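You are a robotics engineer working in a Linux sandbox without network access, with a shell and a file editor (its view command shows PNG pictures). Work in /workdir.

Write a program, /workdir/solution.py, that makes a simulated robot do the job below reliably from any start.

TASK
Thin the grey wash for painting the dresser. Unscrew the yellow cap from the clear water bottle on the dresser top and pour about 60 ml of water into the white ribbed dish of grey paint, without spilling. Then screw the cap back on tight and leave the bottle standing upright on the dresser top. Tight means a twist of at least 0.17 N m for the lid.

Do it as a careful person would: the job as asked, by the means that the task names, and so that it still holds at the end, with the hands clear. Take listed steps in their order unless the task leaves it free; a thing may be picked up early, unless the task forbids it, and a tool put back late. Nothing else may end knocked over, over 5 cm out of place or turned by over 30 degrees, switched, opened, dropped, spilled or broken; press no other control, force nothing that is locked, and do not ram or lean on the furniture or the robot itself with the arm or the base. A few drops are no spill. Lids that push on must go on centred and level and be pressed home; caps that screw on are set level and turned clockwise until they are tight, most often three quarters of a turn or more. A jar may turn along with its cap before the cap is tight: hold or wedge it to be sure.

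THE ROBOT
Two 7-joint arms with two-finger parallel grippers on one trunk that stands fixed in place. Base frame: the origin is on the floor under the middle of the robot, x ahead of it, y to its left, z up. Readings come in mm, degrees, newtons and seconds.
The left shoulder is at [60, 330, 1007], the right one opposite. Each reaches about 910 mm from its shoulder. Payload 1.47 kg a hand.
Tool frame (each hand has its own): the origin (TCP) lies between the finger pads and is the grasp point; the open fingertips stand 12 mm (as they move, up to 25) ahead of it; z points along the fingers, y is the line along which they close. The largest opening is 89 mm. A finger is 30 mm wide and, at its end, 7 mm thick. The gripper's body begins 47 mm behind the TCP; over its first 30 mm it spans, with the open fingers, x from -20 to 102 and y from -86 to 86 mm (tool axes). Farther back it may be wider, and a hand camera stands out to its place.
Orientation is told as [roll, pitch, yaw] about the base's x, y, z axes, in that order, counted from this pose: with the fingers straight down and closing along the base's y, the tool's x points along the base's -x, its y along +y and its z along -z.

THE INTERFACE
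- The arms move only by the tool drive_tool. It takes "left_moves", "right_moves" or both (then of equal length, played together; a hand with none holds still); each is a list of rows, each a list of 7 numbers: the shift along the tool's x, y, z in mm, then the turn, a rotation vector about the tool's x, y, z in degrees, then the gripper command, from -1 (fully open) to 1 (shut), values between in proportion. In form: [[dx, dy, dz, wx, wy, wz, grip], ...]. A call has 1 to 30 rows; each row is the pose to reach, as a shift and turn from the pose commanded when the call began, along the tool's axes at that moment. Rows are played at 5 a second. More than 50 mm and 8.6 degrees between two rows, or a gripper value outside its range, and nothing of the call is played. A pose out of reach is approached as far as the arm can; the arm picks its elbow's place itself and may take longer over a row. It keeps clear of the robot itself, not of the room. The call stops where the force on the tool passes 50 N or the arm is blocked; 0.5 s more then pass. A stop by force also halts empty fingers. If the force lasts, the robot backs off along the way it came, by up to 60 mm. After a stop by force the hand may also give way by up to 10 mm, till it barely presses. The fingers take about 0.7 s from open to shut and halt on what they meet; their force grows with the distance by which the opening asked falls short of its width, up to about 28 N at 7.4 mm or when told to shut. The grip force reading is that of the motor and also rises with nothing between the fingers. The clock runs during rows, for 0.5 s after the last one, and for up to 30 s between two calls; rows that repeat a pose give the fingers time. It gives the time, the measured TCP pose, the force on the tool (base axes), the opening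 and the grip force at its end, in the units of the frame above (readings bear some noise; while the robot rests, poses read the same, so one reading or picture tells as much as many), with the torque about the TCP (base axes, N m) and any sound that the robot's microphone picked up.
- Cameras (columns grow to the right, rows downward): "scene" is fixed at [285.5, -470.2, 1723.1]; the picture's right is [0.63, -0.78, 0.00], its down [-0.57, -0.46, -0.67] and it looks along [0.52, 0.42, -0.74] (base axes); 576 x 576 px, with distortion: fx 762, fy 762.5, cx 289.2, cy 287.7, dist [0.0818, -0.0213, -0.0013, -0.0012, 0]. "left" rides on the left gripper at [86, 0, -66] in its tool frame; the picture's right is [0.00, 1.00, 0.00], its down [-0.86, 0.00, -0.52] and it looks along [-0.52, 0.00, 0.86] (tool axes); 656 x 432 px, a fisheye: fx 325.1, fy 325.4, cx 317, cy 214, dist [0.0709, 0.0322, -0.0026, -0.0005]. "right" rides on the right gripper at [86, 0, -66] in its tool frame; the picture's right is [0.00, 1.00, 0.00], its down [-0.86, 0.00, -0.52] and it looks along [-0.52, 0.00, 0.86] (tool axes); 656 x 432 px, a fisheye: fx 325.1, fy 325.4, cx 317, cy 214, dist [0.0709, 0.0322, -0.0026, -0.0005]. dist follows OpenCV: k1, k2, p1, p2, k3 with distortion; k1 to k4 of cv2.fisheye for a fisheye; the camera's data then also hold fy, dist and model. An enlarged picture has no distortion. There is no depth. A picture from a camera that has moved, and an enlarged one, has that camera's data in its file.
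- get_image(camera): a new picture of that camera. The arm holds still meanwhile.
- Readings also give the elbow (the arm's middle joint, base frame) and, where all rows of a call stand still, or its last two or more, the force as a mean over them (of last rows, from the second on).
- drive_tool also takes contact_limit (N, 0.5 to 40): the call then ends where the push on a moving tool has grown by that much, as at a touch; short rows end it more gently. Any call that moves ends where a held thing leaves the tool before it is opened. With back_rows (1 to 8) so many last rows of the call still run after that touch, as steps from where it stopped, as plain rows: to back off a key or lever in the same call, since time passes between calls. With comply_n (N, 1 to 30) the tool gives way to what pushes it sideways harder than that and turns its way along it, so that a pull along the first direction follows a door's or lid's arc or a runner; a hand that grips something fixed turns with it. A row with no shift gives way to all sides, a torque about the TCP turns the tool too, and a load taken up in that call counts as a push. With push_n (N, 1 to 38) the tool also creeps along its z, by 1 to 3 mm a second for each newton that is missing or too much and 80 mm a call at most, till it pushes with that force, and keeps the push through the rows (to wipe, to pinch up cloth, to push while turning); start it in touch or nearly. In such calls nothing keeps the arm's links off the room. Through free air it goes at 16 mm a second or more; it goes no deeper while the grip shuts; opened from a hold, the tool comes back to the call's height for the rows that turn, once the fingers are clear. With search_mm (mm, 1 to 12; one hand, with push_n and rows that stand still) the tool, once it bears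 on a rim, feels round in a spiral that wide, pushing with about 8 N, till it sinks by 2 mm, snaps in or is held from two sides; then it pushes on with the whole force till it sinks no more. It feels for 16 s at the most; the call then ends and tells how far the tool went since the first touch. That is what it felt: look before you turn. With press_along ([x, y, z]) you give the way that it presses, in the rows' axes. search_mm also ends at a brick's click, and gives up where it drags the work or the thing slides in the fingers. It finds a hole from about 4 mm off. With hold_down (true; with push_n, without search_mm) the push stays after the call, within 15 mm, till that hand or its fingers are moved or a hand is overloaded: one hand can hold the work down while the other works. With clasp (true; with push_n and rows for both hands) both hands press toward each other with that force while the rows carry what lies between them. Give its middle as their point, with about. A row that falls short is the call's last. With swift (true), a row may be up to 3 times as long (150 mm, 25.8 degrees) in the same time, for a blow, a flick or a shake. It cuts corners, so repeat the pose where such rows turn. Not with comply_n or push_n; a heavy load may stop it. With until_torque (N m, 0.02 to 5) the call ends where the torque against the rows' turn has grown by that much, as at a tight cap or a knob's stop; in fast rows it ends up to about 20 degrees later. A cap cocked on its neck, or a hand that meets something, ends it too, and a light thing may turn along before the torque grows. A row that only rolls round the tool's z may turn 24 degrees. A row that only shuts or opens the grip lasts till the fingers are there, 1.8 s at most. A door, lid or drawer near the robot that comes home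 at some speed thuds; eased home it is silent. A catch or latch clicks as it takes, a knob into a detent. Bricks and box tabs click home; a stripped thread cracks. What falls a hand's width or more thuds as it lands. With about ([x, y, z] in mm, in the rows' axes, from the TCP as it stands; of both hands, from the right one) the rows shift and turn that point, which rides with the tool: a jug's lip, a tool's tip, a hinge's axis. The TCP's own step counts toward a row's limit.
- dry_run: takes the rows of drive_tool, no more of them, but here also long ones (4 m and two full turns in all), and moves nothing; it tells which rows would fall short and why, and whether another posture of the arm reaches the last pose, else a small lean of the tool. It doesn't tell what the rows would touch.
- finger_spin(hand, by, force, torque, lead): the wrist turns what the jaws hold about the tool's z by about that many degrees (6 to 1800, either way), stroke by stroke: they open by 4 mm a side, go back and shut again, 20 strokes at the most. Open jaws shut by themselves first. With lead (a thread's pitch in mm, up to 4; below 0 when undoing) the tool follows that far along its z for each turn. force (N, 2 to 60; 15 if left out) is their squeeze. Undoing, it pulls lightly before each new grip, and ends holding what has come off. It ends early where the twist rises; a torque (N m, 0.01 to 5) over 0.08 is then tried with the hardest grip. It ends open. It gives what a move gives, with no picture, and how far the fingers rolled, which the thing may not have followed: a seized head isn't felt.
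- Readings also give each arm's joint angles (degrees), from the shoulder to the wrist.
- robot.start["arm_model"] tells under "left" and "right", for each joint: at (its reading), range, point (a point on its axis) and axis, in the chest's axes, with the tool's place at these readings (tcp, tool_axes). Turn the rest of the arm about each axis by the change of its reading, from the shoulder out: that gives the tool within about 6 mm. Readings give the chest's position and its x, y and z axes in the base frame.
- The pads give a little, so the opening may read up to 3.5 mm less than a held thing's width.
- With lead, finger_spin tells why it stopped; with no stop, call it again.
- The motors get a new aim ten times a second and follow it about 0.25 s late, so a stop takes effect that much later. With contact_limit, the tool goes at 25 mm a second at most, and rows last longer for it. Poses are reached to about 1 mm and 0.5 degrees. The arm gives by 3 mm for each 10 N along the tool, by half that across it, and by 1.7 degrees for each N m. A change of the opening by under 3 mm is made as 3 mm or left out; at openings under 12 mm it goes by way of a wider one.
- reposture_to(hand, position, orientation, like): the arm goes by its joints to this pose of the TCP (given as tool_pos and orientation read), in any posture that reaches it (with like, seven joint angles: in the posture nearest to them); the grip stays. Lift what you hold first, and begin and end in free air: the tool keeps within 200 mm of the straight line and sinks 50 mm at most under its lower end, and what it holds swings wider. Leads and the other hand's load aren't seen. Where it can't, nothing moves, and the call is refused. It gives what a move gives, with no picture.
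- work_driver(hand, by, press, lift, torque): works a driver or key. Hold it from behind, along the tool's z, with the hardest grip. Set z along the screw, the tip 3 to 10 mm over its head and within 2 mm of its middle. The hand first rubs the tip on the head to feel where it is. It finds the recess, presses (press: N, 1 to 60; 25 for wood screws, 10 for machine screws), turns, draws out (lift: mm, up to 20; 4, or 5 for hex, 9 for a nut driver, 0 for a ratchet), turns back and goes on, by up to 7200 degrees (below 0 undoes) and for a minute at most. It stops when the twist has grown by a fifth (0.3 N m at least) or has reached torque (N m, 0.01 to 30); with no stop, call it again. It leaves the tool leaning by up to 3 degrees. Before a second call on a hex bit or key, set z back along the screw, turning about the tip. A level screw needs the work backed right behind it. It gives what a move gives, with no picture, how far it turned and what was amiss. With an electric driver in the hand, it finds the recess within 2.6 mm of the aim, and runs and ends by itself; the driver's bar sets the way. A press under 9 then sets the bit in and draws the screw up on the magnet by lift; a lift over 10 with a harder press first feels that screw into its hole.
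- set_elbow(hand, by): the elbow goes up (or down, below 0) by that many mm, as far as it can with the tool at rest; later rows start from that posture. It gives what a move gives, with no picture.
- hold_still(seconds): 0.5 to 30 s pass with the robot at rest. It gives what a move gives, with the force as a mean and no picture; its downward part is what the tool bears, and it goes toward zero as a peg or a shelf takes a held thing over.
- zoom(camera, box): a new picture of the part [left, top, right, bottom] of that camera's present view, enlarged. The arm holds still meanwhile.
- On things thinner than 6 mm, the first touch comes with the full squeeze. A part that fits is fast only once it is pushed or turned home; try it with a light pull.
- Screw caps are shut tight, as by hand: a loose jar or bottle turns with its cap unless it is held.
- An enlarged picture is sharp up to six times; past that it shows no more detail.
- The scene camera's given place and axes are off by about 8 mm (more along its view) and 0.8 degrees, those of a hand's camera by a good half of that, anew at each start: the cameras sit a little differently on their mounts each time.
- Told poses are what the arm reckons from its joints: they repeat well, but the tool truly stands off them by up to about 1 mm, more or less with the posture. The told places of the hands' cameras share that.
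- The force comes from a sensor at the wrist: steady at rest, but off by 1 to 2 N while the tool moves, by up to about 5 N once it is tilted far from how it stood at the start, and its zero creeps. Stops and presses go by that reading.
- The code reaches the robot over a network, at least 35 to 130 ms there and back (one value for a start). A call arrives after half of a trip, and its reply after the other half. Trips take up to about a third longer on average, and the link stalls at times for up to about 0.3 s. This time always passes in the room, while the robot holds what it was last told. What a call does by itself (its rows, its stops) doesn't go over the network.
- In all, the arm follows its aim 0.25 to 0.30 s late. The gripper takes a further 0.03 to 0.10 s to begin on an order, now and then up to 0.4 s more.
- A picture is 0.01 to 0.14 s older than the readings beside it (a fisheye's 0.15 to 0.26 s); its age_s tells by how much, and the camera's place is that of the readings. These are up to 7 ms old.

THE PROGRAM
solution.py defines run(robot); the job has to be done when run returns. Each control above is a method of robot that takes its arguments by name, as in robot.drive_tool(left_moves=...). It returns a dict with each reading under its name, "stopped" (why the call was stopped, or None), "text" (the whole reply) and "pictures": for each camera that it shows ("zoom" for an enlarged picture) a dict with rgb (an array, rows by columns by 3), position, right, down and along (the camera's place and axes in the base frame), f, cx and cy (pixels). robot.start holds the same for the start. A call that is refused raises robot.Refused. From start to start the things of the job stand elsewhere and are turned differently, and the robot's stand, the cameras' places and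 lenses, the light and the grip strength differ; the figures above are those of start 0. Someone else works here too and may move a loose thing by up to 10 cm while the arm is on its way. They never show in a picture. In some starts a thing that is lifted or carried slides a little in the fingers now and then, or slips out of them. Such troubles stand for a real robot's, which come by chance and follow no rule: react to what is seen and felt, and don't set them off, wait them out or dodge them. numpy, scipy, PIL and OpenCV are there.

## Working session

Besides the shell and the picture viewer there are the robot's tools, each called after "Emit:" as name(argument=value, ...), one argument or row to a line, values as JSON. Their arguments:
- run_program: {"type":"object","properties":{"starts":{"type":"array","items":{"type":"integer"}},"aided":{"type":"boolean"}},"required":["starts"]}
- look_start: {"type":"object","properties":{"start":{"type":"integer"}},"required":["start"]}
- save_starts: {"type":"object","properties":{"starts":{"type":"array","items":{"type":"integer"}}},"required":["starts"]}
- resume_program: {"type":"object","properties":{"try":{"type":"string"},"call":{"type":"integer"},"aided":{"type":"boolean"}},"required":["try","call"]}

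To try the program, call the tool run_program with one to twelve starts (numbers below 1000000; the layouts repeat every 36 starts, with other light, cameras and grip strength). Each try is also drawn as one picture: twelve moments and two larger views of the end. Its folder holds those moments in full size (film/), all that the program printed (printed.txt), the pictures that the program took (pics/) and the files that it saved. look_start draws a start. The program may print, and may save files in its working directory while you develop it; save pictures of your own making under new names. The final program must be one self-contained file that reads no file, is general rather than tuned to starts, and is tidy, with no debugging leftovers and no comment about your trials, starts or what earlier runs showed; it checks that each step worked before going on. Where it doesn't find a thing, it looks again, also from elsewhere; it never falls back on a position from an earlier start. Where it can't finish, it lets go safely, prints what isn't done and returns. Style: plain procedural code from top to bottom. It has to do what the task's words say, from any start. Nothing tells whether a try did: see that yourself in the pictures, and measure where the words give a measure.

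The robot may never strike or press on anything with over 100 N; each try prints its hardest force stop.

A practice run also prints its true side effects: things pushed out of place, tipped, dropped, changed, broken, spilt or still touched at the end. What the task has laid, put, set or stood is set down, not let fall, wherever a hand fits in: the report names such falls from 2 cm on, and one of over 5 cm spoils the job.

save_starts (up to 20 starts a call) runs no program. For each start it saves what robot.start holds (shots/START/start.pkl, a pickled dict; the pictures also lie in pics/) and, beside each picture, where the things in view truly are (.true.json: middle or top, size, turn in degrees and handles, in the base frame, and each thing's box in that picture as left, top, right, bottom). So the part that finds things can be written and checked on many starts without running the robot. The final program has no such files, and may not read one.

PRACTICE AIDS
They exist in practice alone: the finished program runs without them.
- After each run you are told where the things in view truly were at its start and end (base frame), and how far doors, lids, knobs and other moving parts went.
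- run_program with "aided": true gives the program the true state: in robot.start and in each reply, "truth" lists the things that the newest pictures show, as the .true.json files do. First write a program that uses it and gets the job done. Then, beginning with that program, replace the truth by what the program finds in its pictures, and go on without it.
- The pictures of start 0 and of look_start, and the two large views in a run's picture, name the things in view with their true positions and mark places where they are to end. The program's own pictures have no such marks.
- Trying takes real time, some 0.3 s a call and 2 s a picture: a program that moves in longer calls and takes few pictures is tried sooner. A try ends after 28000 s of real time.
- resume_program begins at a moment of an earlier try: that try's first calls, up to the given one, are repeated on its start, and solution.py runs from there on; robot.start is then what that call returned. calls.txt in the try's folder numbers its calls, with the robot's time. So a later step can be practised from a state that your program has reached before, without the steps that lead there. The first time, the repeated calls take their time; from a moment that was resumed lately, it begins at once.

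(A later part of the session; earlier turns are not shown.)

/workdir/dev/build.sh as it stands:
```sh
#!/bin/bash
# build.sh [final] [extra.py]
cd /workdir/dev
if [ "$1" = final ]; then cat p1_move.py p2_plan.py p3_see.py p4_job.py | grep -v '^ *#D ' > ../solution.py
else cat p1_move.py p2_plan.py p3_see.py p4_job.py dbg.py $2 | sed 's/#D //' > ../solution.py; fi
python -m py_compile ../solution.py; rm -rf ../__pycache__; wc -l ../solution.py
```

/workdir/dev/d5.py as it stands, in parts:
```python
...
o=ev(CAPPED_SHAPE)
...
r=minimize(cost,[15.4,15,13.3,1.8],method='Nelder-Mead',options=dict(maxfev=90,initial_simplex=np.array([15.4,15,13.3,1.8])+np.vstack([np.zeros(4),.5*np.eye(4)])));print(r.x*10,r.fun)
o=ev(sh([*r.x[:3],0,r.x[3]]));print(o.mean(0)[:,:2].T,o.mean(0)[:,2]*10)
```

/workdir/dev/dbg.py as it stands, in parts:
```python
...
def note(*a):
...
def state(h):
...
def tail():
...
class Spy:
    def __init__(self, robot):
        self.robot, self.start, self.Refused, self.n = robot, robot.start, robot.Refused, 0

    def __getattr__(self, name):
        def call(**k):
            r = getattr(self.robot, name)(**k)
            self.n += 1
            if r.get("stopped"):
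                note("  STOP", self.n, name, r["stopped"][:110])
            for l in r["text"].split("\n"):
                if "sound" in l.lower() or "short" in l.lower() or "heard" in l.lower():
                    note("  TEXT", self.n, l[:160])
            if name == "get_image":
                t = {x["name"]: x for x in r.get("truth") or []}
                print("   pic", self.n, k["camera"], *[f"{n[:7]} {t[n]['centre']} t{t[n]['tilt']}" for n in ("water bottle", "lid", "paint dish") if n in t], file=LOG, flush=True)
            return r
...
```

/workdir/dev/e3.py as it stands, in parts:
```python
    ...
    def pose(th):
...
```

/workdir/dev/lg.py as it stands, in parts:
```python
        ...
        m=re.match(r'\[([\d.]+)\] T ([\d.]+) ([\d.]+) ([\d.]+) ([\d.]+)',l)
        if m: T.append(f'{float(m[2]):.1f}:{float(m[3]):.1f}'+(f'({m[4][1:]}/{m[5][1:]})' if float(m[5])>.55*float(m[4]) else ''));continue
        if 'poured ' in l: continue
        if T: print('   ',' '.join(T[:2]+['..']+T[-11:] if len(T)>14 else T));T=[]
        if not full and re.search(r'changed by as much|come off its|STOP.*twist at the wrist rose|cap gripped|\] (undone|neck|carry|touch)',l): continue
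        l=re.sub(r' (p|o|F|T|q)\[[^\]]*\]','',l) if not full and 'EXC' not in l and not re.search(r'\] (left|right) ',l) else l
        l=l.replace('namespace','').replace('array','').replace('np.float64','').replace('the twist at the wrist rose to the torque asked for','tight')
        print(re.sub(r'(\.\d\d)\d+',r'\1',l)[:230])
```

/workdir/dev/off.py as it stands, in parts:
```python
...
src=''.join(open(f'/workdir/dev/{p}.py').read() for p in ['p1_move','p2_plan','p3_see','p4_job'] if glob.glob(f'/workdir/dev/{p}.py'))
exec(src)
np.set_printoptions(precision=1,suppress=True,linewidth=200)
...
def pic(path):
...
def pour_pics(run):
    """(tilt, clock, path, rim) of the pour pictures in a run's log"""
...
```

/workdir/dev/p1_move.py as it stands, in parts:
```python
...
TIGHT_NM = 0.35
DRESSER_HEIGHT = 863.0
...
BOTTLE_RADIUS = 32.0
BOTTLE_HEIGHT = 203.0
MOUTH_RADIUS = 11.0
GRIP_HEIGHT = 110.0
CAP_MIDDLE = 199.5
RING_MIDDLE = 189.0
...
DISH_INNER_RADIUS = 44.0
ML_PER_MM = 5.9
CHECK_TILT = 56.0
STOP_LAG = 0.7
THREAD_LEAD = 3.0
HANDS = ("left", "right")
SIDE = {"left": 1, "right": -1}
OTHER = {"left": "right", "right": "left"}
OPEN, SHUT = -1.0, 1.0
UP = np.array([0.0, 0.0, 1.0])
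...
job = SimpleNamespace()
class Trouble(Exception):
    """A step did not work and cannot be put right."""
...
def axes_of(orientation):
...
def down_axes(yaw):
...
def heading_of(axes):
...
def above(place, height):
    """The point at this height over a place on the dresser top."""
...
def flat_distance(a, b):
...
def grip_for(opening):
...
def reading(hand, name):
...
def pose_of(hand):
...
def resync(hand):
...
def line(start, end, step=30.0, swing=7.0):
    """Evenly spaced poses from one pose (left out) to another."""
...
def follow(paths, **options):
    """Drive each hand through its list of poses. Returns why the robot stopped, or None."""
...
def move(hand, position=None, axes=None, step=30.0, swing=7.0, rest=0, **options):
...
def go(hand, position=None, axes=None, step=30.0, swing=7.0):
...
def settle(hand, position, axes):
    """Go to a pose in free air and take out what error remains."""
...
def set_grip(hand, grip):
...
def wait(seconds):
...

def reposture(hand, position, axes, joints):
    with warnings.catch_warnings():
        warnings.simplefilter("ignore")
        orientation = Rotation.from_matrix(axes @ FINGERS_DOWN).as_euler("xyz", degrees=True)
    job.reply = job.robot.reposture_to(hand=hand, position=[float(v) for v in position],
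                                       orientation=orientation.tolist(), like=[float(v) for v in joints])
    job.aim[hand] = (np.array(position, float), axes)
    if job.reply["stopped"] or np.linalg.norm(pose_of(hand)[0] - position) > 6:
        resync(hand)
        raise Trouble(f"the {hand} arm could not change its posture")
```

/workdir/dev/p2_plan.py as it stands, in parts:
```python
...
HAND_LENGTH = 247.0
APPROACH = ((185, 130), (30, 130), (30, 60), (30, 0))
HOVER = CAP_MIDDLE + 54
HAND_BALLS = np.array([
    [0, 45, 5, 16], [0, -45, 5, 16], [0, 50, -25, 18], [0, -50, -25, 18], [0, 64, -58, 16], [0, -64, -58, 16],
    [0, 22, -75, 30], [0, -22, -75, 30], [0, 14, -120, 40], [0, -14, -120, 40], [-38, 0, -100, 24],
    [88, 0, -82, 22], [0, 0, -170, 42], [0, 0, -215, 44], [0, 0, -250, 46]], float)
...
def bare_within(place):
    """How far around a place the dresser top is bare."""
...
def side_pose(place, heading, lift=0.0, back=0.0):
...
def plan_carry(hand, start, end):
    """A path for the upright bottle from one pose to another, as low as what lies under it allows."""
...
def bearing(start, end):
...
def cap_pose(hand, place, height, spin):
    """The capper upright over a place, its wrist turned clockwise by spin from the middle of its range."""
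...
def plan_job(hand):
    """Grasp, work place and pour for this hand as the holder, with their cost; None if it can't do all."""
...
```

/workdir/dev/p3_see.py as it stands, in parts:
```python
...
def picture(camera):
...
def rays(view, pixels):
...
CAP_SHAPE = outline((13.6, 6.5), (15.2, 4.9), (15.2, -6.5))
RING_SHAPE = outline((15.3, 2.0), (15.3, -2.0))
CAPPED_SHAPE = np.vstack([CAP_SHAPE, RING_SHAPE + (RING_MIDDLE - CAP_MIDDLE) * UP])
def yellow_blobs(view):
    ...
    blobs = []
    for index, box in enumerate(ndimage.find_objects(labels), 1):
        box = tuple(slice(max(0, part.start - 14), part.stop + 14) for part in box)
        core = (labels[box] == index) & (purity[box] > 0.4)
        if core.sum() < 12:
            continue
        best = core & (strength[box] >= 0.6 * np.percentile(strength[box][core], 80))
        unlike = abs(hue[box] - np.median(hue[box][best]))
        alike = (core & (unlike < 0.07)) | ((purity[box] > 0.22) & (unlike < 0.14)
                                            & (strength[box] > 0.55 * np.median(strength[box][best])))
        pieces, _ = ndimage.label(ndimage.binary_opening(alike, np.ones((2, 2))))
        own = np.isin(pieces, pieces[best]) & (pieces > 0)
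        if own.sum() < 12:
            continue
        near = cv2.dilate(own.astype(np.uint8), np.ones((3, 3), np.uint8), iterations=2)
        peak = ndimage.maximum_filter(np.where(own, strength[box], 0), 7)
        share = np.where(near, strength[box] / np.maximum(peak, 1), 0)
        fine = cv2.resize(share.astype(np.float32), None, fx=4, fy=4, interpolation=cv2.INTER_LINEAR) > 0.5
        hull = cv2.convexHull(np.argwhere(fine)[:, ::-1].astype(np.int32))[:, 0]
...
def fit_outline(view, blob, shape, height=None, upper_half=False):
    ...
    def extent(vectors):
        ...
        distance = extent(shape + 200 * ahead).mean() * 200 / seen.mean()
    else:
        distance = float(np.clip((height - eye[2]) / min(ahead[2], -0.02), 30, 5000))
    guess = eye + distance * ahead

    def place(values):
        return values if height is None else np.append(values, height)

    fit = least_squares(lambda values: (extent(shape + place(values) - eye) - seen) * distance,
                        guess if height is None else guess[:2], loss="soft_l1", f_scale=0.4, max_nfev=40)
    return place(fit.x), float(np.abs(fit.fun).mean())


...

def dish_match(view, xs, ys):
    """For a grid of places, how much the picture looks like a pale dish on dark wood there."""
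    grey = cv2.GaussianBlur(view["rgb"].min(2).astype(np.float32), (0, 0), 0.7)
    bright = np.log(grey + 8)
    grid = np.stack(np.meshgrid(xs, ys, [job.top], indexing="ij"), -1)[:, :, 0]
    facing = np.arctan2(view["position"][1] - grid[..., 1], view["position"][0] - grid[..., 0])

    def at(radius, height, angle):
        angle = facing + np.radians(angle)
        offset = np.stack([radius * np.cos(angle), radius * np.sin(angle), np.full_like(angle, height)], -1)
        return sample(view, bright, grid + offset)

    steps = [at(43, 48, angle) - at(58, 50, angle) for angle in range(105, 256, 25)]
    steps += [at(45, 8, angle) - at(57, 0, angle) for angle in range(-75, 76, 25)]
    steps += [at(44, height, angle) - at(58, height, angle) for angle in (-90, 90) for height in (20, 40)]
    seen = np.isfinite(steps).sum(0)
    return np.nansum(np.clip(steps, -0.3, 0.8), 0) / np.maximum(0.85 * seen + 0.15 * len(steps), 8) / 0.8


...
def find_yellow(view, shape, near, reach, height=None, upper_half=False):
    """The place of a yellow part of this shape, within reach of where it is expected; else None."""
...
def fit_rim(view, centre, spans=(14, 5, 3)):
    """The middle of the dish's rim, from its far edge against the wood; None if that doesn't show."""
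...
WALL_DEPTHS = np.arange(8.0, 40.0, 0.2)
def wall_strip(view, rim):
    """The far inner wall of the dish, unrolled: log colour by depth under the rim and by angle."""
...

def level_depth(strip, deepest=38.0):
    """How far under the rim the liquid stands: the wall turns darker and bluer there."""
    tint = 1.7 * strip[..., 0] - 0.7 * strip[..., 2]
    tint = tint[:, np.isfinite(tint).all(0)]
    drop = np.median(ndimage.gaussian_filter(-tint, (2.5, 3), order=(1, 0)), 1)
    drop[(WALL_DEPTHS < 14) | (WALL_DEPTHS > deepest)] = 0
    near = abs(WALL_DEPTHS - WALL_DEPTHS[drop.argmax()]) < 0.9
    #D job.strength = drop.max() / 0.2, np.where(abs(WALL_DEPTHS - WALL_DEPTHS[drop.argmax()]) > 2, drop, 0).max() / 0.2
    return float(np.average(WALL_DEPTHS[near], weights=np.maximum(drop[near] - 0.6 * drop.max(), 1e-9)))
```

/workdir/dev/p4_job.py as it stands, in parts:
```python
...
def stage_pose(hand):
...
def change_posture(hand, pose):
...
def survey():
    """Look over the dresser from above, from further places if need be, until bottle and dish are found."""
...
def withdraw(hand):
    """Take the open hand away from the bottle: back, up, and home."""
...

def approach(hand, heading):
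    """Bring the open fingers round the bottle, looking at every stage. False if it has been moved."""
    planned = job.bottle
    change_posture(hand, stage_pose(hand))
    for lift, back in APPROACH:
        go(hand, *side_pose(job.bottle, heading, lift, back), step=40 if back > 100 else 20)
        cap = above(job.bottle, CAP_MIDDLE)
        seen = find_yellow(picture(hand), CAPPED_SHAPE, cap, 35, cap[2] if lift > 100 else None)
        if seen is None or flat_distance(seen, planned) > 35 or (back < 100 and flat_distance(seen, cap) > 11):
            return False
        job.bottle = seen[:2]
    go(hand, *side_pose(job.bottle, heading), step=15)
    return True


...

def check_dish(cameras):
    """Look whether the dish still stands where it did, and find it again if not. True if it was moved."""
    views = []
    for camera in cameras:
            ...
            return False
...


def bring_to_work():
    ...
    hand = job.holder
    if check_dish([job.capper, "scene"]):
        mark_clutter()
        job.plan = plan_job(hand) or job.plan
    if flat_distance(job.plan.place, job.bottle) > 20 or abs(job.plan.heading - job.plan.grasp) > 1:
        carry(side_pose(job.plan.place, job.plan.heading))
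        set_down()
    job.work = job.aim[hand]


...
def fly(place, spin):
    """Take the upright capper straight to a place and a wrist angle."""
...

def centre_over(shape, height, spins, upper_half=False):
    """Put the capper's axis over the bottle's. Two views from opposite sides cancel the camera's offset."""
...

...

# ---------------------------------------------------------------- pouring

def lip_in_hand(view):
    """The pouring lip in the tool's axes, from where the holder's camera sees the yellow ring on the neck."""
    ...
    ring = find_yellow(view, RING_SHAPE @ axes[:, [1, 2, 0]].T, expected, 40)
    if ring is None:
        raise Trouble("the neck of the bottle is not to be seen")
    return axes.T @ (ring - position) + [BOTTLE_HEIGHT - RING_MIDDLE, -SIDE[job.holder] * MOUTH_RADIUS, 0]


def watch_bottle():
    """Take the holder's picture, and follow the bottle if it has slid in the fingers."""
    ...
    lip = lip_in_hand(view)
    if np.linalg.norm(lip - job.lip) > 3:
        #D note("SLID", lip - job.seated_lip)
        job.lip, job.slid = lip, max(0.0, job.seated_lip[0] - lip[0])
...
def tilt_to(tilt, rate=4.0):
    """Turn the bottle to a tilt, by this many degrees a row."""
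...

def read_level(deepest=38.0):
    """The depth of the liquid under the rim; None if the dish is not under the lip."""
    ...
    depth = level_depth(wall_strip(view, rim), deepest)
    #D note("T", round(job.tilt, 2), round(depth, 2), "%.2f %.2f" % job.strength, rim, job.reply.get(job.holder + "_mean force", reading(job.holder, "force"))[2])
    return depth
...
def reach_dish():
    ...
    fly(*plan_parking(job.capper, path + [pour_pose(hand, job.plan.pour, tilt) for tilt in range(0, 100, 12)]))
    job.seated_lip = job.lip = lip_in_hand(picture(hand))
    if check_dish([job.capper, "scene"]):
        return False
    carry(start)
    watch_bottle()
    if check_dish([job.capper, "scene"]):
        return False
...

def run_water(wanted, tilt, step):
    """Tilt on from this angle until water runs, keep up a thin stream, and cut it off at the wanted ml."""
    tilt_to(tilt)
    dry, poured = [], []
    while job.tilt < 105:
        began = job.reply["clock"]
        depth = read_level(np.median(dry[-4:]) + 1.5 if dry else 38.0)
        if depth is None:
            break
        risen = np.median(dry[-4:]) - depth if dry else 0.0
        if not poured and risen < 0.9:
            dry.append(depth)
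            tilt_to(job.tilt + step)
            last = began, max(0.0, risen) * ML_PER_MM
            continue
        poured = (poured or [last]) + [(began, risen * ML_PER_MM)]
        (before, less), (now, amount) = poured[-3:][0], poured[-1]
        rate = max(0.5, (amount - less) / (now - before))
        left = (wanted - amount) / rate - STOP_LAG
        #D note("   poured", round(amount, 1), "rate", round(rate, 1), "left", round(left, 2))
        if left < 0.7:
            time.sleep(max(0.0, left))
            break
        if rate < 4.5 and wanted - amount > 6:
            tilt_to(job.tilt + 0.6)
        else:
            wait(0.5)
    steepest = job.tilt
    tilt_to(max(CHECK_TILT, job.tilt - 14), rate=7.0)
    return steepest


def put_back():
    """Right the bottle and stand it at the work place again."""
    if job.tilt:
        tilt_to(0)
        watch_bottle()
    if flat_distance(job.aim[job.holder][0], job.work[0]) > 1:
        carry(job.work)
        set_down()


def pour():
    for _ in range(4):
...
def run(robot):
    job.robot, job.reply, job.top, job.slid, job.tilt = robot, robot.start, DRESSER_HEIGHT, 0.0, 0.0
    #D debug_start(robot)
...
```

View /workdir/pics/v.png

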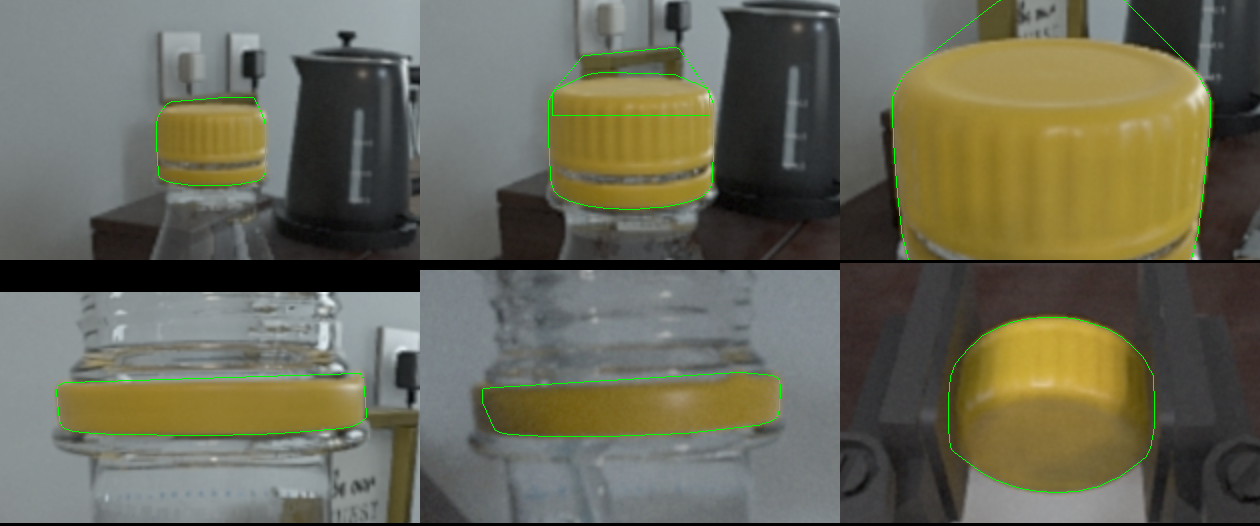

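```bash
cd /workdir/dev; python - <<'E'
s=open('p3_see.py').read()
s=s.replace('''        alike = (core & (unlike < 0.07)) | ((purity[box] > 0.22) & (unlike < 0.14)
                                            & (strength[box] > 0.55 * np.median(strength[box][best])))
''','''        share = strength[box] / np.median(strength[box][best])
        alike = (core & (unlike < 0.07) & (share > 0.36)) | ((purity[box] > 0.22) & (unlike < 0.14) & (share > 0.55))
''')
s=s.replace('''    fit = least_squares(lambda values: (extent(shape + place(values) - eye) - seen) * distance,
                        guess if height is None else guess[:2], loss="soft_l1", f_scale=0.4, max_nfev=40)
    return place(fit.x), float(np.abs(fit.fun).mean())
''','''    values = guess if height is None else guess[:2]
    for loss in ("soft_l1", "cauchy"):
        fit = least_squares(lambda trial: (extent(shape + place(trial) - eye) - seen) * distance, values,
                            loss=loss, f_scale=0.25, max_nfev=30)
        values = fit.x
    return place(values), float(np.abs(fit.fun).mean())
''')
i=s.index("def level_depth")
s=s[:i]+'''def level_depth(strip, deepest):
    """How far under the rim the liquid stands.

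    Running water shows as a step to a darker, bluer wall; wash at rest lies in a dark line of shadow.
    """
    strip = ndimage.gaussian_filter1d(strip[:, np.isfinite(strip).all((0, 2))], 3, axis=1)
    allowed = (WALL_DEPTHS > 14) & (WALL_DEPTHS < deepest)
    drop = np.median(ndimage.gaussian_filter1d(strip @ [-2.0, -0.3, 1.3], 2.5, axis=0, order=1), 1) * allowed
    edge = WALL_DEPTHS[drop.argmax()]
    bright = np.median(strip.mean(2) - strip[20:60].mean((0, 2)), 1)
    bend = ndimage.gaussian_filter1d(bright, 6, order=2, mode="nearest")
    bend *= allowed & (WALL_DEPTHS > edge - 1) & (WALL_DEPTHS < edge + 4.5)
    line_depth = WALL_DEPTHS[bend.argmax()]
    lighter = np.interp(line_depth + 3.5, WALL_DEPTHS, bright) - np.interp(line_depth, WALL_DEPTHS, bright)
    score = bend if lighter > 0.07 else drop
    near = abs(WALL_DEPTHS - WALL_DEPTHS[score.argmax()]) < 1.5
    #D job.strength = edge, line_depth, lighter, drop.max() / 0.2
    return float(np.average(WALL_DEPTHS[near], weights=np.maximum(score[near] - 0.6 * score.max(), 1e-12)))


'''
open('p3_see.py','w').write(s)
s=open('off.py').read()
s=s.replace("exec(src)","exec(src.replace('#D job.','job.'))")
open('off.py','w').write(s)
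E
cat > d7.py <<'E'
exec(open('off.py').read())
for run in [r.split('/')[-1] for a in sys.argv[1:] for r in sorted(glob.glob(f'/workdir/runs/{a}*'))]:
    L=pour_pics(run);o=[];ref=None
    for k,(t,c,p,rim) in enumerate(L):
        if not(k in (0,1) or k>len(L)-19): continue
        v=pic(p);rim=fit_rim(v,rim,(6,3));d=level_depth(wall_strip(v,rim),36 if k<2 or k==len(L)-1 else ref+1.5);e,l,li,st=job.strength
        if k==1: ref=d
        o.append(f'{t:.0f}:{d:.1f}'+('s' if li>.07 else 'W')+(f'({li*100:.0f})' if .03<li<.12 else ''))
    if o: print(run[4:],' '.join(o))
E
python d7.py 013_start23 014; sed -i '/^def sh(x)/,$d' d5.py; python d5.py | grep -E 'start0|^\['
```

```text
start23 56:32.5s 58:32.4s 66:31.6s 68:31.9s 70:31.7s 71:31.8s 72:31.7s 74:32.0s 76:31.8s 77:31.6s 78:31.8s 80:31.7s 82:31.6s 83:31.5s 84:30.4W 86:28.0W 86:25.8W 87:23.9W 87:22.3W 0:22.4s
start0 56:32.2s 64:32.4s 78:30.9s 78:30.8s 79:31.3s 80:29.5s 80:31.7s 80:31.4s 81:30.1s 81:28.8s 82:27.1s 82:26.3s 82:25.1s 82:24.7s 82:23.6s 83:23.4s 83:22.7s 84:21.5s 70:21.4s 56:22.1s
start2 56:33.1s 64:32.5s 78:32.7s 80:32.8s 81:32.8s 82:31.3s 82:30.8W 83:30.3W 83:29.8W 84:28.8W 84:27.8W 84:27.5W(4) 84:25.9W 84:24.5W 84:23.9W 84:23.2W(4) 85:22.5W 86:21.6W 72:21.5s 56:22.0s
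start28 56:31.5s 64:31.1s 76:30.2s 77:30.2s 78:30.1s 80:30.3s 81:29.9s 82:29.4W 83:27.5W 83:25.6W 83:25.1W 83:24.3W 84:23.8W 84:22.6W 84:21.1W 84:20.7W 84:20.1W 85:19.3W 71:20.5s 56:21.2s
start34 56:31.5s 64:31.4s 78:30.6s 80:30.7s 81:30.5s 82:30.6s 83:29.4s 83:27.8W 84:27.3W 84:26.5W 85:25.4W 85:24.2W 85:23.1W 85:22.1W 85:21.7W 86:21.2W 86:20.4W 87:19.5W 73:19.8s 56:20.1s
014_start0 [ 0.2 -1.4 -1.2] [3.3 4.3 5.3] [4.7 1.8 9.9]
[[ 2.7  0.  -0. ]
```

```bash
cd /workdir/dev; python - <<'E'
s=open('p3_see.py').read()
s=s.replace('''    #D job.strength = edge, line_depth, lighter, drop.max() / 0.2
    return float(np.average(WALL_DEPTHS[near], weights=np.maximum(score[near] - 0.6 * score.max(), 1e-12)))
''','''    #D job.strength = edge, line_depth, lighter, drop.max() / 0.2
    depth = np.average(WALL_DEPTHS[near], weights=np.maximum(score[near] - 0.6 * score.max(), 1e-12))
    return float(depth - SHADOW_DEPTH * (score is bend))
''')
s=s.replace('''def dish_match(view, xs, ys):
    """For a grid of places, how much the picture looks like a pale dish on dark wood there."""
    grey = cv2.GaussianBlur(view["rgb"].min(2).astype(np.float32), (0, 0), 0.7)
    bright = np.log(grey + 8)
''','''def robot_mask(view):
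    """The pixels that the white arms may cover."""
    height, width = view["rgb"].shape[:2]
    sights = rays(view, np.stack(np.meshgrid(np.arange(1.5, width, 4), np.arange(1.5, height, 4)), -1))
    covered = np.zeros(sights.shape[:2], bool)
    for hand in HANDS:
        (position, axes), elbow = pose_of(hand), reading(hand, "elbow")
        wrist = position - HAND_LENGTH * axes[:, 2]
        arm = np.vstack([np.linspace(wrist + 55 * UP, elbow, 6), np.linspace(elbow, job.shoulder[hand], 5)])
        centres = np.vstack([position + HAND_BALLS[6:, :3] @ axes.T, arm]) - view["position"]
        for centre, radius in zip(centres, np.r_[HAND_BALLS[6:, 3] + 14, np.full(len(arm), 95)]):
            distance = np.linalg.norm(centre)
            if distance > 150:
                covered |= sights @ centre > np.sqrt(distance ** 2 - radius ** 2)
    return cv2.resize(covered.astype(np.uint8), (width, height), interpolation=cv2.INTER_NEAREST) > 0


def dish_match(view, xs, ys):
    """For a grid of places, how much the picture looks like a pale dish on dark wood there."""
    grey = cv2.GaussianBlur(view["rgb"].min(2).astype(np.float32), (0, 0), 0.7)
    bright = np.where(robot_mask(view), np.nan, np.log(grey + 8))
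''')
s=s.replace("np.maximum(0.85 * seen + 0.15 * len(steps), 8)","np.maximum(0.85 * seen + 0.15 * len(steps), 10)")
open('p3_see.py','w').write(s)
s=open('p1_move.py').read()
s=s.replace("ML_PER_MM = 5.9\n","ML_PER_MM = 5.9\nSHADOW_DEPTH = 0.9\n")
open('p1_move.py','w').write(s)

s=open('p4_job.py').read()
i=s.index("def approach");j=s.index("def check_dish")
s=s[:i]+'''def find_neck(lift):
    """The bottle's place, from the holder's view of its cap, or of the ring on the open neck."""
    shape, height = (CAPPED_SHAPE, CAP_MIDDLE) if job.capped else (RING_SHAPE, RING_MIDDLE)
    expected = above(job.bottle, height)
    seen = find_yellow(picture(job.holder), shape, expected, 45, expected[2] if lift > 100 else None)
    return None if seen is None or abs(seen[2] - expected[2]) > 15 else seen[:2]


def close_on_bottle(heading):
    """From just over the grip, come down and shut: first loosely, so that the bottle finds the middle."""
    hand = job.holder
    go(hand, *side_pose(job.bottle, heading, back=1.5), step=15)
    for opening in (66, 0, 70, 0):
        set_grip(hand, grip_for(opening))
    job.slid = 0.0
    return 56 < reading(hand, "width") < 65


def approach(heading):
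    """Bring the open fingers round the bottle, looking at every stage. False if it has been moved."""
    hand, planned = job.holder, job.bottle
    change_posture(hand, stage_pose(hand))
    for lift, back in APPROACH:
        go(hand, *side_pose(job.bottle, heading, lift, back), step=40 if back > 100 else 20)
        seen = find_neck(lift)
        if seen is None or flat_distance(seen, planned) > 40:
            return False
        shift, job.bottle = flat_distance(seen, job.bottle), seen
        if shift > 8:
            go(hand, *side_pose(job.bottle, heading, lift, back), step=15)
    return True


def take_bottle():
    for _ in range(5):
        survey()
        plans = {hand: plan_job(hand) for hand in HANDS}
        able = [hand for hand in HANDS if plans[hand]]
        if not able:
            raise Trouble("neither hand can reach both the bottle and the dish")
        hand = min(able, key=lambda name: plans[name].cost)
        job.holder, job.capper, job.plan = hand, OTHER[hand], plans[hand]
        #D note("plan", hand, job.front, job.bottle, job.dish, job.plan)
        if approach(job.plan.grasp) and close_on_bottle(job.plan.grasp):
            return
        print("The bottle is not where it was; looking again.")
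        set_grip(hand, OPEN)
        withdraw(hand)
    raise Trouble("the bottle could not be gripped")


def grip_afresh():
    """Let the bottle stand by itself, look where it is, and grip it at the proper height."""
    hand = job.holder
    position, axes = job.aim[hand]
    heading = heading_of(axes)
    for opening in (66, 89):
        set_grip(hand, grip_for(opening))
    job.bottle = position[:2]
    for back in (0, 70):
        go(hand, *side_pose(job.bottle, heading, APPROACH[-1][0], back), step=15)
        seen = find_neck(0)
        if seen is not None:
            job.bottle = seen
            go(hand, *side_pose(job.bottle, heading, APPROACH[-1][0], back), step=15)
            go(hand, *side_pose(job.bottle, heading, APPROACH[-1][0]), step=15)
            if close_on_bottle(heading):
                return
            set_grip(hand, OPEN)
    raise Trouble("the bottle no longer stands between the fingers")


def set_down():
    """Lower the upright bottle until the dresser takes it, and grip it afresh."""
    hand = job.holder
    position = job.aim[hand][0]
    for _ in range(3):
        load = load_on(hand)
        move(hand, above(position, GRIP_HEIGHT - 5), step=3, contact_limit=3.0)
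        #D note("down at", job.aim[hand][0][2] - job.top - GRIP_HEIGHT, reading(hand, "width"), load)
        if load_on(hand) < load - 1.0 or job.aim[hand][0][2] < job.top + GRIP_HEIGHT + 3:
            break
    grip_afresh()


def carry(end):
    """Carry the upright bottle, low over the dresser, to above a pose. If it slides down, grip it afresh."""
    hand = job.holder
    for _ in range(8):
        free, lift, poses = plan_carry(hand, job.aim[hand], end)
        #D note("carry", round(free), lift, len(poses))
        stopped = follow({hand: line(job.aim[hand], poses[0], step=8)})
        load = load_on(hand)
        if not stopped and load > 1.0:
            stopped = follow({hand: poses[1:]}, contact_limit=2.5)
        borne = load > 1.0 and load_on(hand) > load - 1.2
        width = reading(hand, "width")
        #D note("  carried", bool(stopped), load, borne, width)
        if borne and width > 56 and not stopped:
            return
        if borne and width > 56:
            continue
        print("The bottle has slid in the fingers.")
        if bare_within(job.aim[hand][0]) < BOTTLE_RADIUS and width > 40:
            job.slid += 15
        elif borne:
            set_down()
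        else:
            grip_afresh()
    raise Trouble("the bottle could not be carried")


'''+s[j:]

i=s.index("def centre_over");j=s.index("# ---------------------------------------------------------------- pouring")
s=s[:i]+'''def cap_in_hand(view):
    """Where the capper's camera sees the cap that it holds, in the tool's axes; else None."""
    position, axes = pose_of(job.capper)
    cap = find_yellow(view, CAP_SHAPE, position + 4 * axes[:, 2], 28, upper_half=True)
    return None if cap is None else axes.T @ (cap - position)


def centre_over(spins):
    """Find the bottle's axis from above. Two views from opposite sides cancel the camera's offset."""
    hand = job.capper
    shape, height = (CAPPED_SHAPE, CAP_MIDDLE) if job.capped else (RING_SHAPE, RING_MIDDLE)
    expected = above(job.bottle, height)
    for rise in (0, 14):
        places, views = [], []
        for spin in spins:
            fly(above(job.bottle, HOVER + rise), spin)
            wait(0.5)
            views.append(picture(hand))
            places.append(find_yellow(views[-1], shape, expected, 25, expected[2], upper_half=not job.capped))
        if all(place is not None for place in places) and flat_distance(*places) < 24:
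            job.neck = np.mean(places, 0)[:2]
            #D note("neck", job.neck, "half", (places[0] - places[1]) / 2, "from tcp", job.neck - job.bottle)
            return views[-1]
    raise Trouble("the neck of the bottle is not to be seen")


def holds_cap():
    return 26 < reading(job.capper, "width") < 35


def spin_cap(degrees, **options):
    job.reply = job.robot.finger_spin(hand=job.capper, by=degrees, force=25,
                                      lead=float(np.sign(degrees)) * THREAD_LEAD, **options)
    resync(job.capper)
    position, axes = job.aim[job.capper]
    job.aim[job.capper] = position, down_axes(bearing((0, 0), -axes[:, 0]))
    #D note("spun", degrees, job.aim[job.capper][0][2] - job.tight_height, state(job.capper), tail())
    return job.reply["stopped"] or ""


def unscrew():
    """Turn the gripped cap until it comes off, and lift it clear."""
    hand = job.capper
    for _ in range(3):
        spin_cap(-900)
        set_grip(hand, SHUT)
        if not holds_cap():
            raise Trouble("the cap is not between the fingers")
        if not move(hand, above(job.neck, CAP_MIDDLE + 30), step=4, contact_limit=6.0) and holds_cap():
            job.capped = False
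            go(hand, above(job.neck, HOVER))
            return
    raise Trouble("the cap does not come off")


def uncap():
    hand = job.capper
    change_posture(hand, cap_pose(hand, (400, SIDE[hand] * 200), 380, -55))
    set_grip(hand, grip_for(50))
    centre_over((-55, 125))
    settle(hand, above(job.neck, HOVER), job.aim[hand][1])
    if move(hand, above(job.neck, CAP_MIDDLE + 4), step=10, contact_limit=8.0):
        raise Trouble("the fingers met the cap on their way down")
    set_grip(hand, SHUT)
    if not holds_cap():
        raise Trouble("the cap is not between the fingers")
    job.tight_height = pose_of(hand)[0][2]
    unscrew()
    job.cap_seen = cap_in_hand(picture(hand))
    #D note("cap seen", job.cap_seen)


def set_cap_on():
    """Lower the cap onto the neck, allowing for any slide in the fingers. True if it went down to its thread."""
    hand = job.capper
    seen = cap_in_hand(centre_over((30, -150)))
    if not holds_cap():
        raise Trouble("the cap has slipped out of the fingers")
    slide = np.zeros(3) if seen is None or job.cap_seen is None else (seen - job.cap_seen) * [1, 0, 1]
    #D note("cap slide", slide)
    slide *= np.linalg.norm(slide) > 1.2
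    axes = job.aim[hand][1]
    tight = np.append(job.neck, job.tight_height) - axes @ slide
    settle(hand, tight + 26 * UP, axes)
    touched = move(hand, tight - 6 * UP, step=2, contact_limit=3.0)
    short = job.aim[hand][0][2] - tight[2]
    #D note("touch", bool(touched), short, state(hand))
    if short > 7:
        go(hand, above(job.aim[hand][0], HOVER), step=15)
        return False
    if slide.any() or short < 1:
        set_grip(hand, grip_for(50))
        settle(hand, np.append(job.neck, job.tight_height + 3), axes)
        set_grip(hand, SHUT)
    return True


def recap():
    hand = job.capper
    for _ in range(4):
        if not set_cap_on():
            continue
        for _ in range(2):
            stopped = spin_cap(720, torque=TIGHT_NM)
            if stopped:
                break
        if "torque" in stopped and abs(job.aim[hand][0][2] - job.tight_height) < 1.8:
            job.capped = True
            set_grip(hand, grip_for(55))
            go(hand, above(job.neck, HOVER), step=15)
            return
        print("The cap did not run down its thread; setting it on again.")
        set_grip(hand, SHUT)
        unscrew()
        job.cap_seen = cap_in_hand(picture(hand))
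    raise Trouble("the cap could not be screwed on")


'''+s[j:]

s=s.replace('''    if ring is None:
        raise Trouble("the neck of the bottle is not to be seen")
    return axes.T @ (ring - position) + [BOTTLE_HEIGHT - RING_MIDDLE, -SIDE[job.holder] * MOUTH_RADIUS, 0]
''','''    if ring is None:
        return None
    return axes.T @ (ring - position) + [BOTTLE_HEIGHT - RING_MIDDLE, -SIDE[job.holder] * MOUTH_RADIUS, 0]
''')
s=s.replace('''    if np.linalg.norm(lip - job.lip) > 3:
''','''    if lip is not None and (abs(lip - job.lip) > [2.5, 4, 6]).any():
''')
s=s.replace('''    job.seated_lip = job.lip = lip_in_hand(picture(hand))
    if check_dish([job.capper, "scene"]):
        return False
    carry(start)
    watch_bottle()
''','''    if check_dish([job.capper, "scene"]):
        return False
    job.seated_lip = job.lip = lip_in_hand(picture(hand))
    if job.lip is None:
        raise Trouble("the neck of the bottle is not to be seen")
    carry(start)
    watch_bottle()
''')
s=s.replace('''"%.2f %.2f" % job.strength''','''"%.2f %.2f" % job.strength[2:]''')
s=s.replace("def read_level(deepest=38.0)","def read_level(deepest=37.0)")
i=s.index("def run_water");j=s.index("def put_back")
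s=s[:i]+'''def run_water(wanted, tilt, step):
    """Tilt on from this angle until water runs, keep up a thin stream, and cut it off at the wanted ml.

    Returns the steepest tilt.
    """
    tilt_to(tilt)
    dry, amounts, times, loads = [], [], [], []
    deepest = 37.0
    while job.tilt < 100:
        times.append(job.reply["clock"])
        loads.append(-reading(job.holder, "force")[2])
        depth = read_level(deepest)
        if depth is None or (len(loads) > 8 and np.median(loads[:-3][-12:]) - np.mean(loads[-3:]) > 0.9):
            break
        amounts.append(ML_PER_MM * (np.percentile(dry[-6:], 65) - depth) if dry else 0.0)
        if amounts[-1] < 7 and max(amounts[-4:]) < 18:
            dry.append(depth)
            deepest = np.median(dry[-6:]) + 2.5
            tilt_to(job.tilt + step)
            continue
        if min(amounts[-2:]) > 12:
            deepest = depth + 2.5
        rate = max(0.5, (amounts[-1] - amounts[-3:][0]) / (times[-1] - times[-3:][0]))
        left = (wanted - amounts[-1]) / rate - STOP_LAG
        #D note("   poured", round(amounts[-1], 1), "rate", round(rate, 1), "left", round(left, 2))
        if left < 0.7:
            time.sleep(max(0.0, left))
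            break
        if rate < 4.5 and wanted - amounts[-1] > 6:
            tilt_to(job.tilt + 0.6)
        else:
            wait(0.5)
    steepest = job.tilt
    tilt_to(max(CHECK_TILT, job.tilt - 14), rate=7.0)
    return steepest


'''+s[j:]
s=s.replace('''        carry(job.work)
        set_down()


def pour''','''        carry(job.work)
        set_down()


def pour''')
s=s.replace("job.robot, job.reply, job.top, job.slid, job.tilt = robot, robot.start, DRESSER_HEIGHT, 0.0, 0.0","job.robot, job.reply, job.top = robot, robot.start, DRESSER_HEIGHT\n    job.capped, job.slid, job.tilt = True, 0.0, 0.0")
s=s.replace("if flat_distance(job.aim[job.holder][0], job.work[0]) > 1:","if job.aim[job.holder][0][2] > job.top + GRIP_HEIGHT + 3:")
open('p4_job.py','w').write(s)

s=open('p1_move.py').read()
s=s.replace('''def reposture(hand''','''def load_on(hand):
    """The weight that the hand bears at rest."""
    wait(0.6)
    return float(-reading(hand, "mean force")[2])


def reposture(hand''')
open('p1_move.py','w').write(s)

s=open('dbg.py').read()
s=s.replace('''            if name == "get_image":
''','''            if name != "get_image" and r.get("truth") and hasattr(job, "holder"):
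                t = {x["name"]: x for x in r["truth"]}
                for n, h, lo in (("water bottle", job.holder, 20), ("lid", job.capper, 5)):
                    if n in t and job.grip[h] > 0.9 and k.get(h + "_moves", [[1]])[-1][-1] > 0.9:
                        A = axes_of(r[h + "_orientation"])
                        rel = np.append(A.T @ (np.array(t[n]["centre"]) - r[h + "_tool_pos"]), t[n]["tilt"] - (job.tilt if lo == 20 else 0))
                        old = self.rel.get(n)
                        if old is not None and np.abs(rel - old).max() > 2.2:
                            note("  TRUE SLIDE", self.n, name, n, old, "->", rel, "w", r[h + "_width"], "z", round(r[h + "_tool_pos"][2] - 863))
                        if old is None or np.abs(rel - old).max() > 2.2:
                            self.rel[n] = rel
                    elif job.grip[h] < 0.9:
                        self.rel.pop(n, None)
                for n in ("paint dish", "paint brush") + (("water bottle",) if job.grip[job.holder] < -0.9 else ()):
                    if n in t:
                        if n in self.at and flat_distance(self.at[n], t[n]["centre"]) > 4:
                            note("  TRUE MOVED", self.n, n, self.at[n], t[n]["centre"], "tcp", r[job.holder + "_tool_pos"])
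                        self.at[n] = t[n]["centre"]
                if job.grip[job.holder] > -0.9:
                    self.at.pop("water bottle", None)
            if name == "get_image":
''')
s=s.replace("robot.Refused, 0\n","robot.Refused, 0\n        self.rel, self.at = {}, {}\n")
open('dbg.py','w').write(s)
s=open('lg.py').read()
s=s.replace('''T ([\\d.]+) ([\\d.]+) ([\\d.]+) ([\\d.]+)',l)''','''T ([\\d.]+) ([\\d.]+) ([-\\d.]+) ([-\\d.]+)',l)''')
s=s.replace('''+(f'({m[4][1:]}/{m[5][1:]})' if float(m[5])>.55*float(m[4]) else '')''','''+('s' if float(m[4])>.07 else '')''')
s=s.replace("(undone|neck|carry|touch)","(undone|neck|carry|spun -|cap seen|  carried False \\S+ True)")
s=s.replace("l=l.replace('namespace','')","l=l.replace('fingers rolled: ','').replace('stopped: ','').replace('namespace','')")
open('lg.py','w').write(s)
E
./build.sh; grep -n "mean force" ../runs/006_start34/printed.txt | head -2
```

```text
1342 ../solution.py
```

Emit:
run_program(
  starts=[4,5,1,3,6,7,8,9],
  aided=true,
)

```text
start 4: the program ran to its end; ended at 209 s after 165 calls; force stops 0; side effects: none; picture: runs/015_start4/film.png
truly, at the start (base frame, mm): water bottle middle [554.0, 110.0, 964.0], turned -138.0 degrees; paint dish middle [582.0, -20.0, 888.0], turned -28.0 degrees; lid middle [554.0, 110.0, 1063.0], turned -138.0 degrees
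truly, at the end (base frame, mm): water bottle middle [555.0, 114.0, 964.0], turned -135.0 degrees; paint dish middle [582.0, -20.0, 888.0], turned -28.0 degrees; lid middle [555.0, 114.0, 1063.0], turned -141.0 degrees; paint brush middle [625.0, -300.0, 871.0], turned -90.0 degrees
truly, parts that move: long drawer slides from 0 (shut) to 300 (open) mm: 0 at the start, 0 to 0 on the way, 0 at the end

start 5: the program ran to its end; ended at 280 s after 219 calls; force stops 0; side effects: water is still touched; water/cap is still touched; picture: runs/015_start5/film.png
truly, at the start (base frame, mm): water bottle middle [689.0, -61.0, 964.0], turned -55.0 degrees; paint dish middle [548.0, -13.0, 888.0], turned 14.0 degrees; lid middle [689.0, -61.0, 1063.0], turned -55.0 degrees
truly, at the end (base frame, mm): water bottle middle [512.0, -189.0, 965.0], turned -67.0 degrees; paint dish middle [548.0, -13.0, 888.0], turned 14.0 degrees; lid middle [510.0, -189.0, 1113.0], turned -151.0 degrees; paint brush middle [610.0, -260.0, 871.0], turned -90.0 degrees; long drawer middle [642.0, -50.0, 692.0], slid to 0.0 (shut 0.0, open 300.0); keepsake box lid middle [814.0, -462.0, 945.0], turned to -0.0 degrees (shut 0.0, open 100.0); keepsake box middle [815.0, -462.0, 900.0], turned -90.0 degrees
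truly, parts that move: long drawer slides from 0 (shut) to 300 (open) mm: 0 at the start, 0 to 0 on the way, 0 at the end; keepsake box lid turns from 0 (shut) to 100 (open) degrees: -0 at the start, -0 to -0 on the way, -0 at the end
EXC Trouble('the cap could not be screwed on')

start 1: the program ran to its end; ended at 248 s after 170 calls; force stops 0; side effects: none; picture: runs/015_start1/film.png
truly, at the start (base frame, mm): water bottle middle [821.0, -13.0, 964.0], turned 99.0 degrees; paint dish middle [644.0, 18.0, 888.0], turned 49.0 degrees
truly, at the end (base frame, mm): water bottle middle [582.0, -128.0, 964.0], turned 77.0 degrees; paint dish middle [644.0, 18.0, 888.0], turned 49.0 degrees; lid middle [582.0, -128.0, 1063.0], turned 82.0 degrees
truly, parts that move: long drawer slides from 0 (shut) to 300 (open) mm: 0 at the start, 0 to 0 on the way, 0 at the end; keepsake box lid turns from 0 (shut) to 100 (open) degrees: -0 at the start, -0 to -0 on the way, -0 at the end

start 3: the program ran to its end; ended at 303 s after 221 calls; force stops 0; side effects: none; picture: runs/015_start3/film.png
truly, at the start (base frame, mm): water bottle middle [713.0, -70.0, 964.0], turned 89.0 degrees; paint dish middle [703.0, -217.0, 888.0], turned -6.0 degrees; paint brush middle [509.0, -350.0, 871.0], turned -90.0 degrees; lid middle [713.0, -70.0, 1063.0], turned 89.0 degrees
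truly, at the end (base frame, mm): water bottle middle [562.0, -201.0, 964.0], turned 65.0 degrees; paint dish middle [703.0, -217.0, 888.0], turned -6.0 degrees; lid middle [562.0, -201.0, 1063.0], turned 122.0 degrees; paint brush middle [509.0, -350.0, 871.0], turned -90.0 degrees
truly, parts that move: long drawer slides from 0 (shut) to 300 (open) mm: 0 at the start, 0 to 0 on the way, 0 at the end; keepsake box lid turns from 0 (shut) to 100 (open) degrees: -0 at the start, -0 to -0 on the way, -0 at the end; kettle switch turns from 0 (shut) to 14 (open) degrees: 0 at the start, 0 to 0 on the way, 0 at the end
The bottle has slid in the fingers.

start 6: the program ran to its end; ended at 277 s after 197 calls; force stops 0; side effects: none; picture: runs/015_start6/film.png
truly, at the start (base frame, mm): water bottle middle [588.0, 388.0, 964.0], turned -88.0 degrees; paint dish middle [538.0, 151.0, 888.0], turned 38.0 degrees; lid middle [588.0, 388.0, 1063.0], turned -88.0 degrees
truly, at the end (base frame, mm): water bottle middle [532.0, -24.0, 964.0], turned -106.0 degrees; paint dish middle [538.0, 151.0, 888.0], turned 38.0 degrees; lid middle [532.0, -24.0, 1063.0], turned -96.0 degrees; paint brush middle [610.0, -122.0, 871.0], turned -90.0 degrees
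truly, parts that move: lamp knob turns from 0 (shut) to 90 (open) degrees: 0 at the start, 0 to 0 on the way, 0 at the end; left small drawer slides from 0 (shut) to 300 (open) mm: 0 at the start, 0 to 0 on the way, 0 at the end; long drawer slides from 0 (shut) to 300 (open) mm: 0 at the start, 0 to 0 on the way, 0 at the end
The bottle has slid in the fingers.

start 7: the program ran to its end; ended at 271 s after 215 calls; force stops 0; side effects: none; picture: runs/015_start7/film.png
truly, at the start (base frame, mm): water bottle middle [504.0, 386.0, 964.0], turned 177.0 degrees; paint dish middle [722.0, 16.0, 888.0], turned 69.0 degrees; lid middle [504.0, 386.0, 1063.0], turned 177.0 degrees; paint brush middle [560.0, -125.0, 871.0], turned -90.0 degrees
truly, at the end (base frame, mm): water bottle middle [607.0, 125.0, 964.0], turned 175.0 degrees; paint dish middle [722.0, 16.0, 888.0], turned 69.0 degrees; lid middle [607.0, 125.0, 1063.0], turned -167.0 degrees; paint brush middle [560.0, -125.0, 871.0], turned -90.0 degrees
truly, parts that move: long drawer slides from 0 (shut) to 300 (open) mm: 0 at the start, 0 to 0 on the way, 0 at the end; left small drawer slides from 0 (shut) to 300 (open) mm: 0 at the start, 0 to 0 on the way, 0 at the end
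The bottle has slid in the fingers.

start 8: the program ran to its end; ended at 211 s after 154 calls; force stops 0; side effects: none; picture: runs/015_start8/film.png
truly, at the start (base frame, mm): water bottle middle [583.0, 192.0, 964.0], turned 21.0 degrees; paint dish middle [772.0, -43.0, 888.0], turned -132.0 degrees; lid middle [583.0, 192.0, 1063.0], turned 21.0 degrees; paint brush middle [610.0, -160.0, 871.0], turned -90.0 degrees
truly, at the end (base frame, mm): water bottle middle [577.0, 198.0, 964.0], turned 25.0 degrees; paint dish middle [772.0, -43.0, 888.0], turned -132.0 degrees; lid middle [577.0, 198.0, 1063.0], turned 26.0 degrees; paint brush middle [610.0, -160.0, 871.0], turned -90.0 degrees
truly, parts that move: long drawer slides from 0 (shut) to 300 (open) mm: 0 at the start, 0 to 0 on the way, 0 at the end

start 9: the program ran to its end; ended at 246 s after 170 calls; force stops 0; side effects: none; picture: runs/015_start9/film.png
truly, at the start (base frame, mm): water bottle middle [704.0, 145.0, 964.0], turned 136.0 degrees; paint dish middle [741.0, -228.0, 888.0], turned 40.0 degrees; lid middle [704.0, 145.0, 1063.0], turned 136.0 degrees
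truly, at the end (base frame, mm): water bottle middle [543.0, 10.0, 964.0], turned 145.0 degrees; paint dish middle [741.0, -228.0, 888.0], turned 40.0 degrees; lid middle [543.0, 10.0, 1063.0], turned 152.0 degrees
truly, parts that move: long drawer slides from 0 (shut) to 300 (open) mm: 0 at the start, 0 to 0 on the way, 0 at the end; keepsake box lid turns from 0 (shut) to 100 (open) degrees: -0 at the start, -0 to -0 on the way, -0 at the end
```

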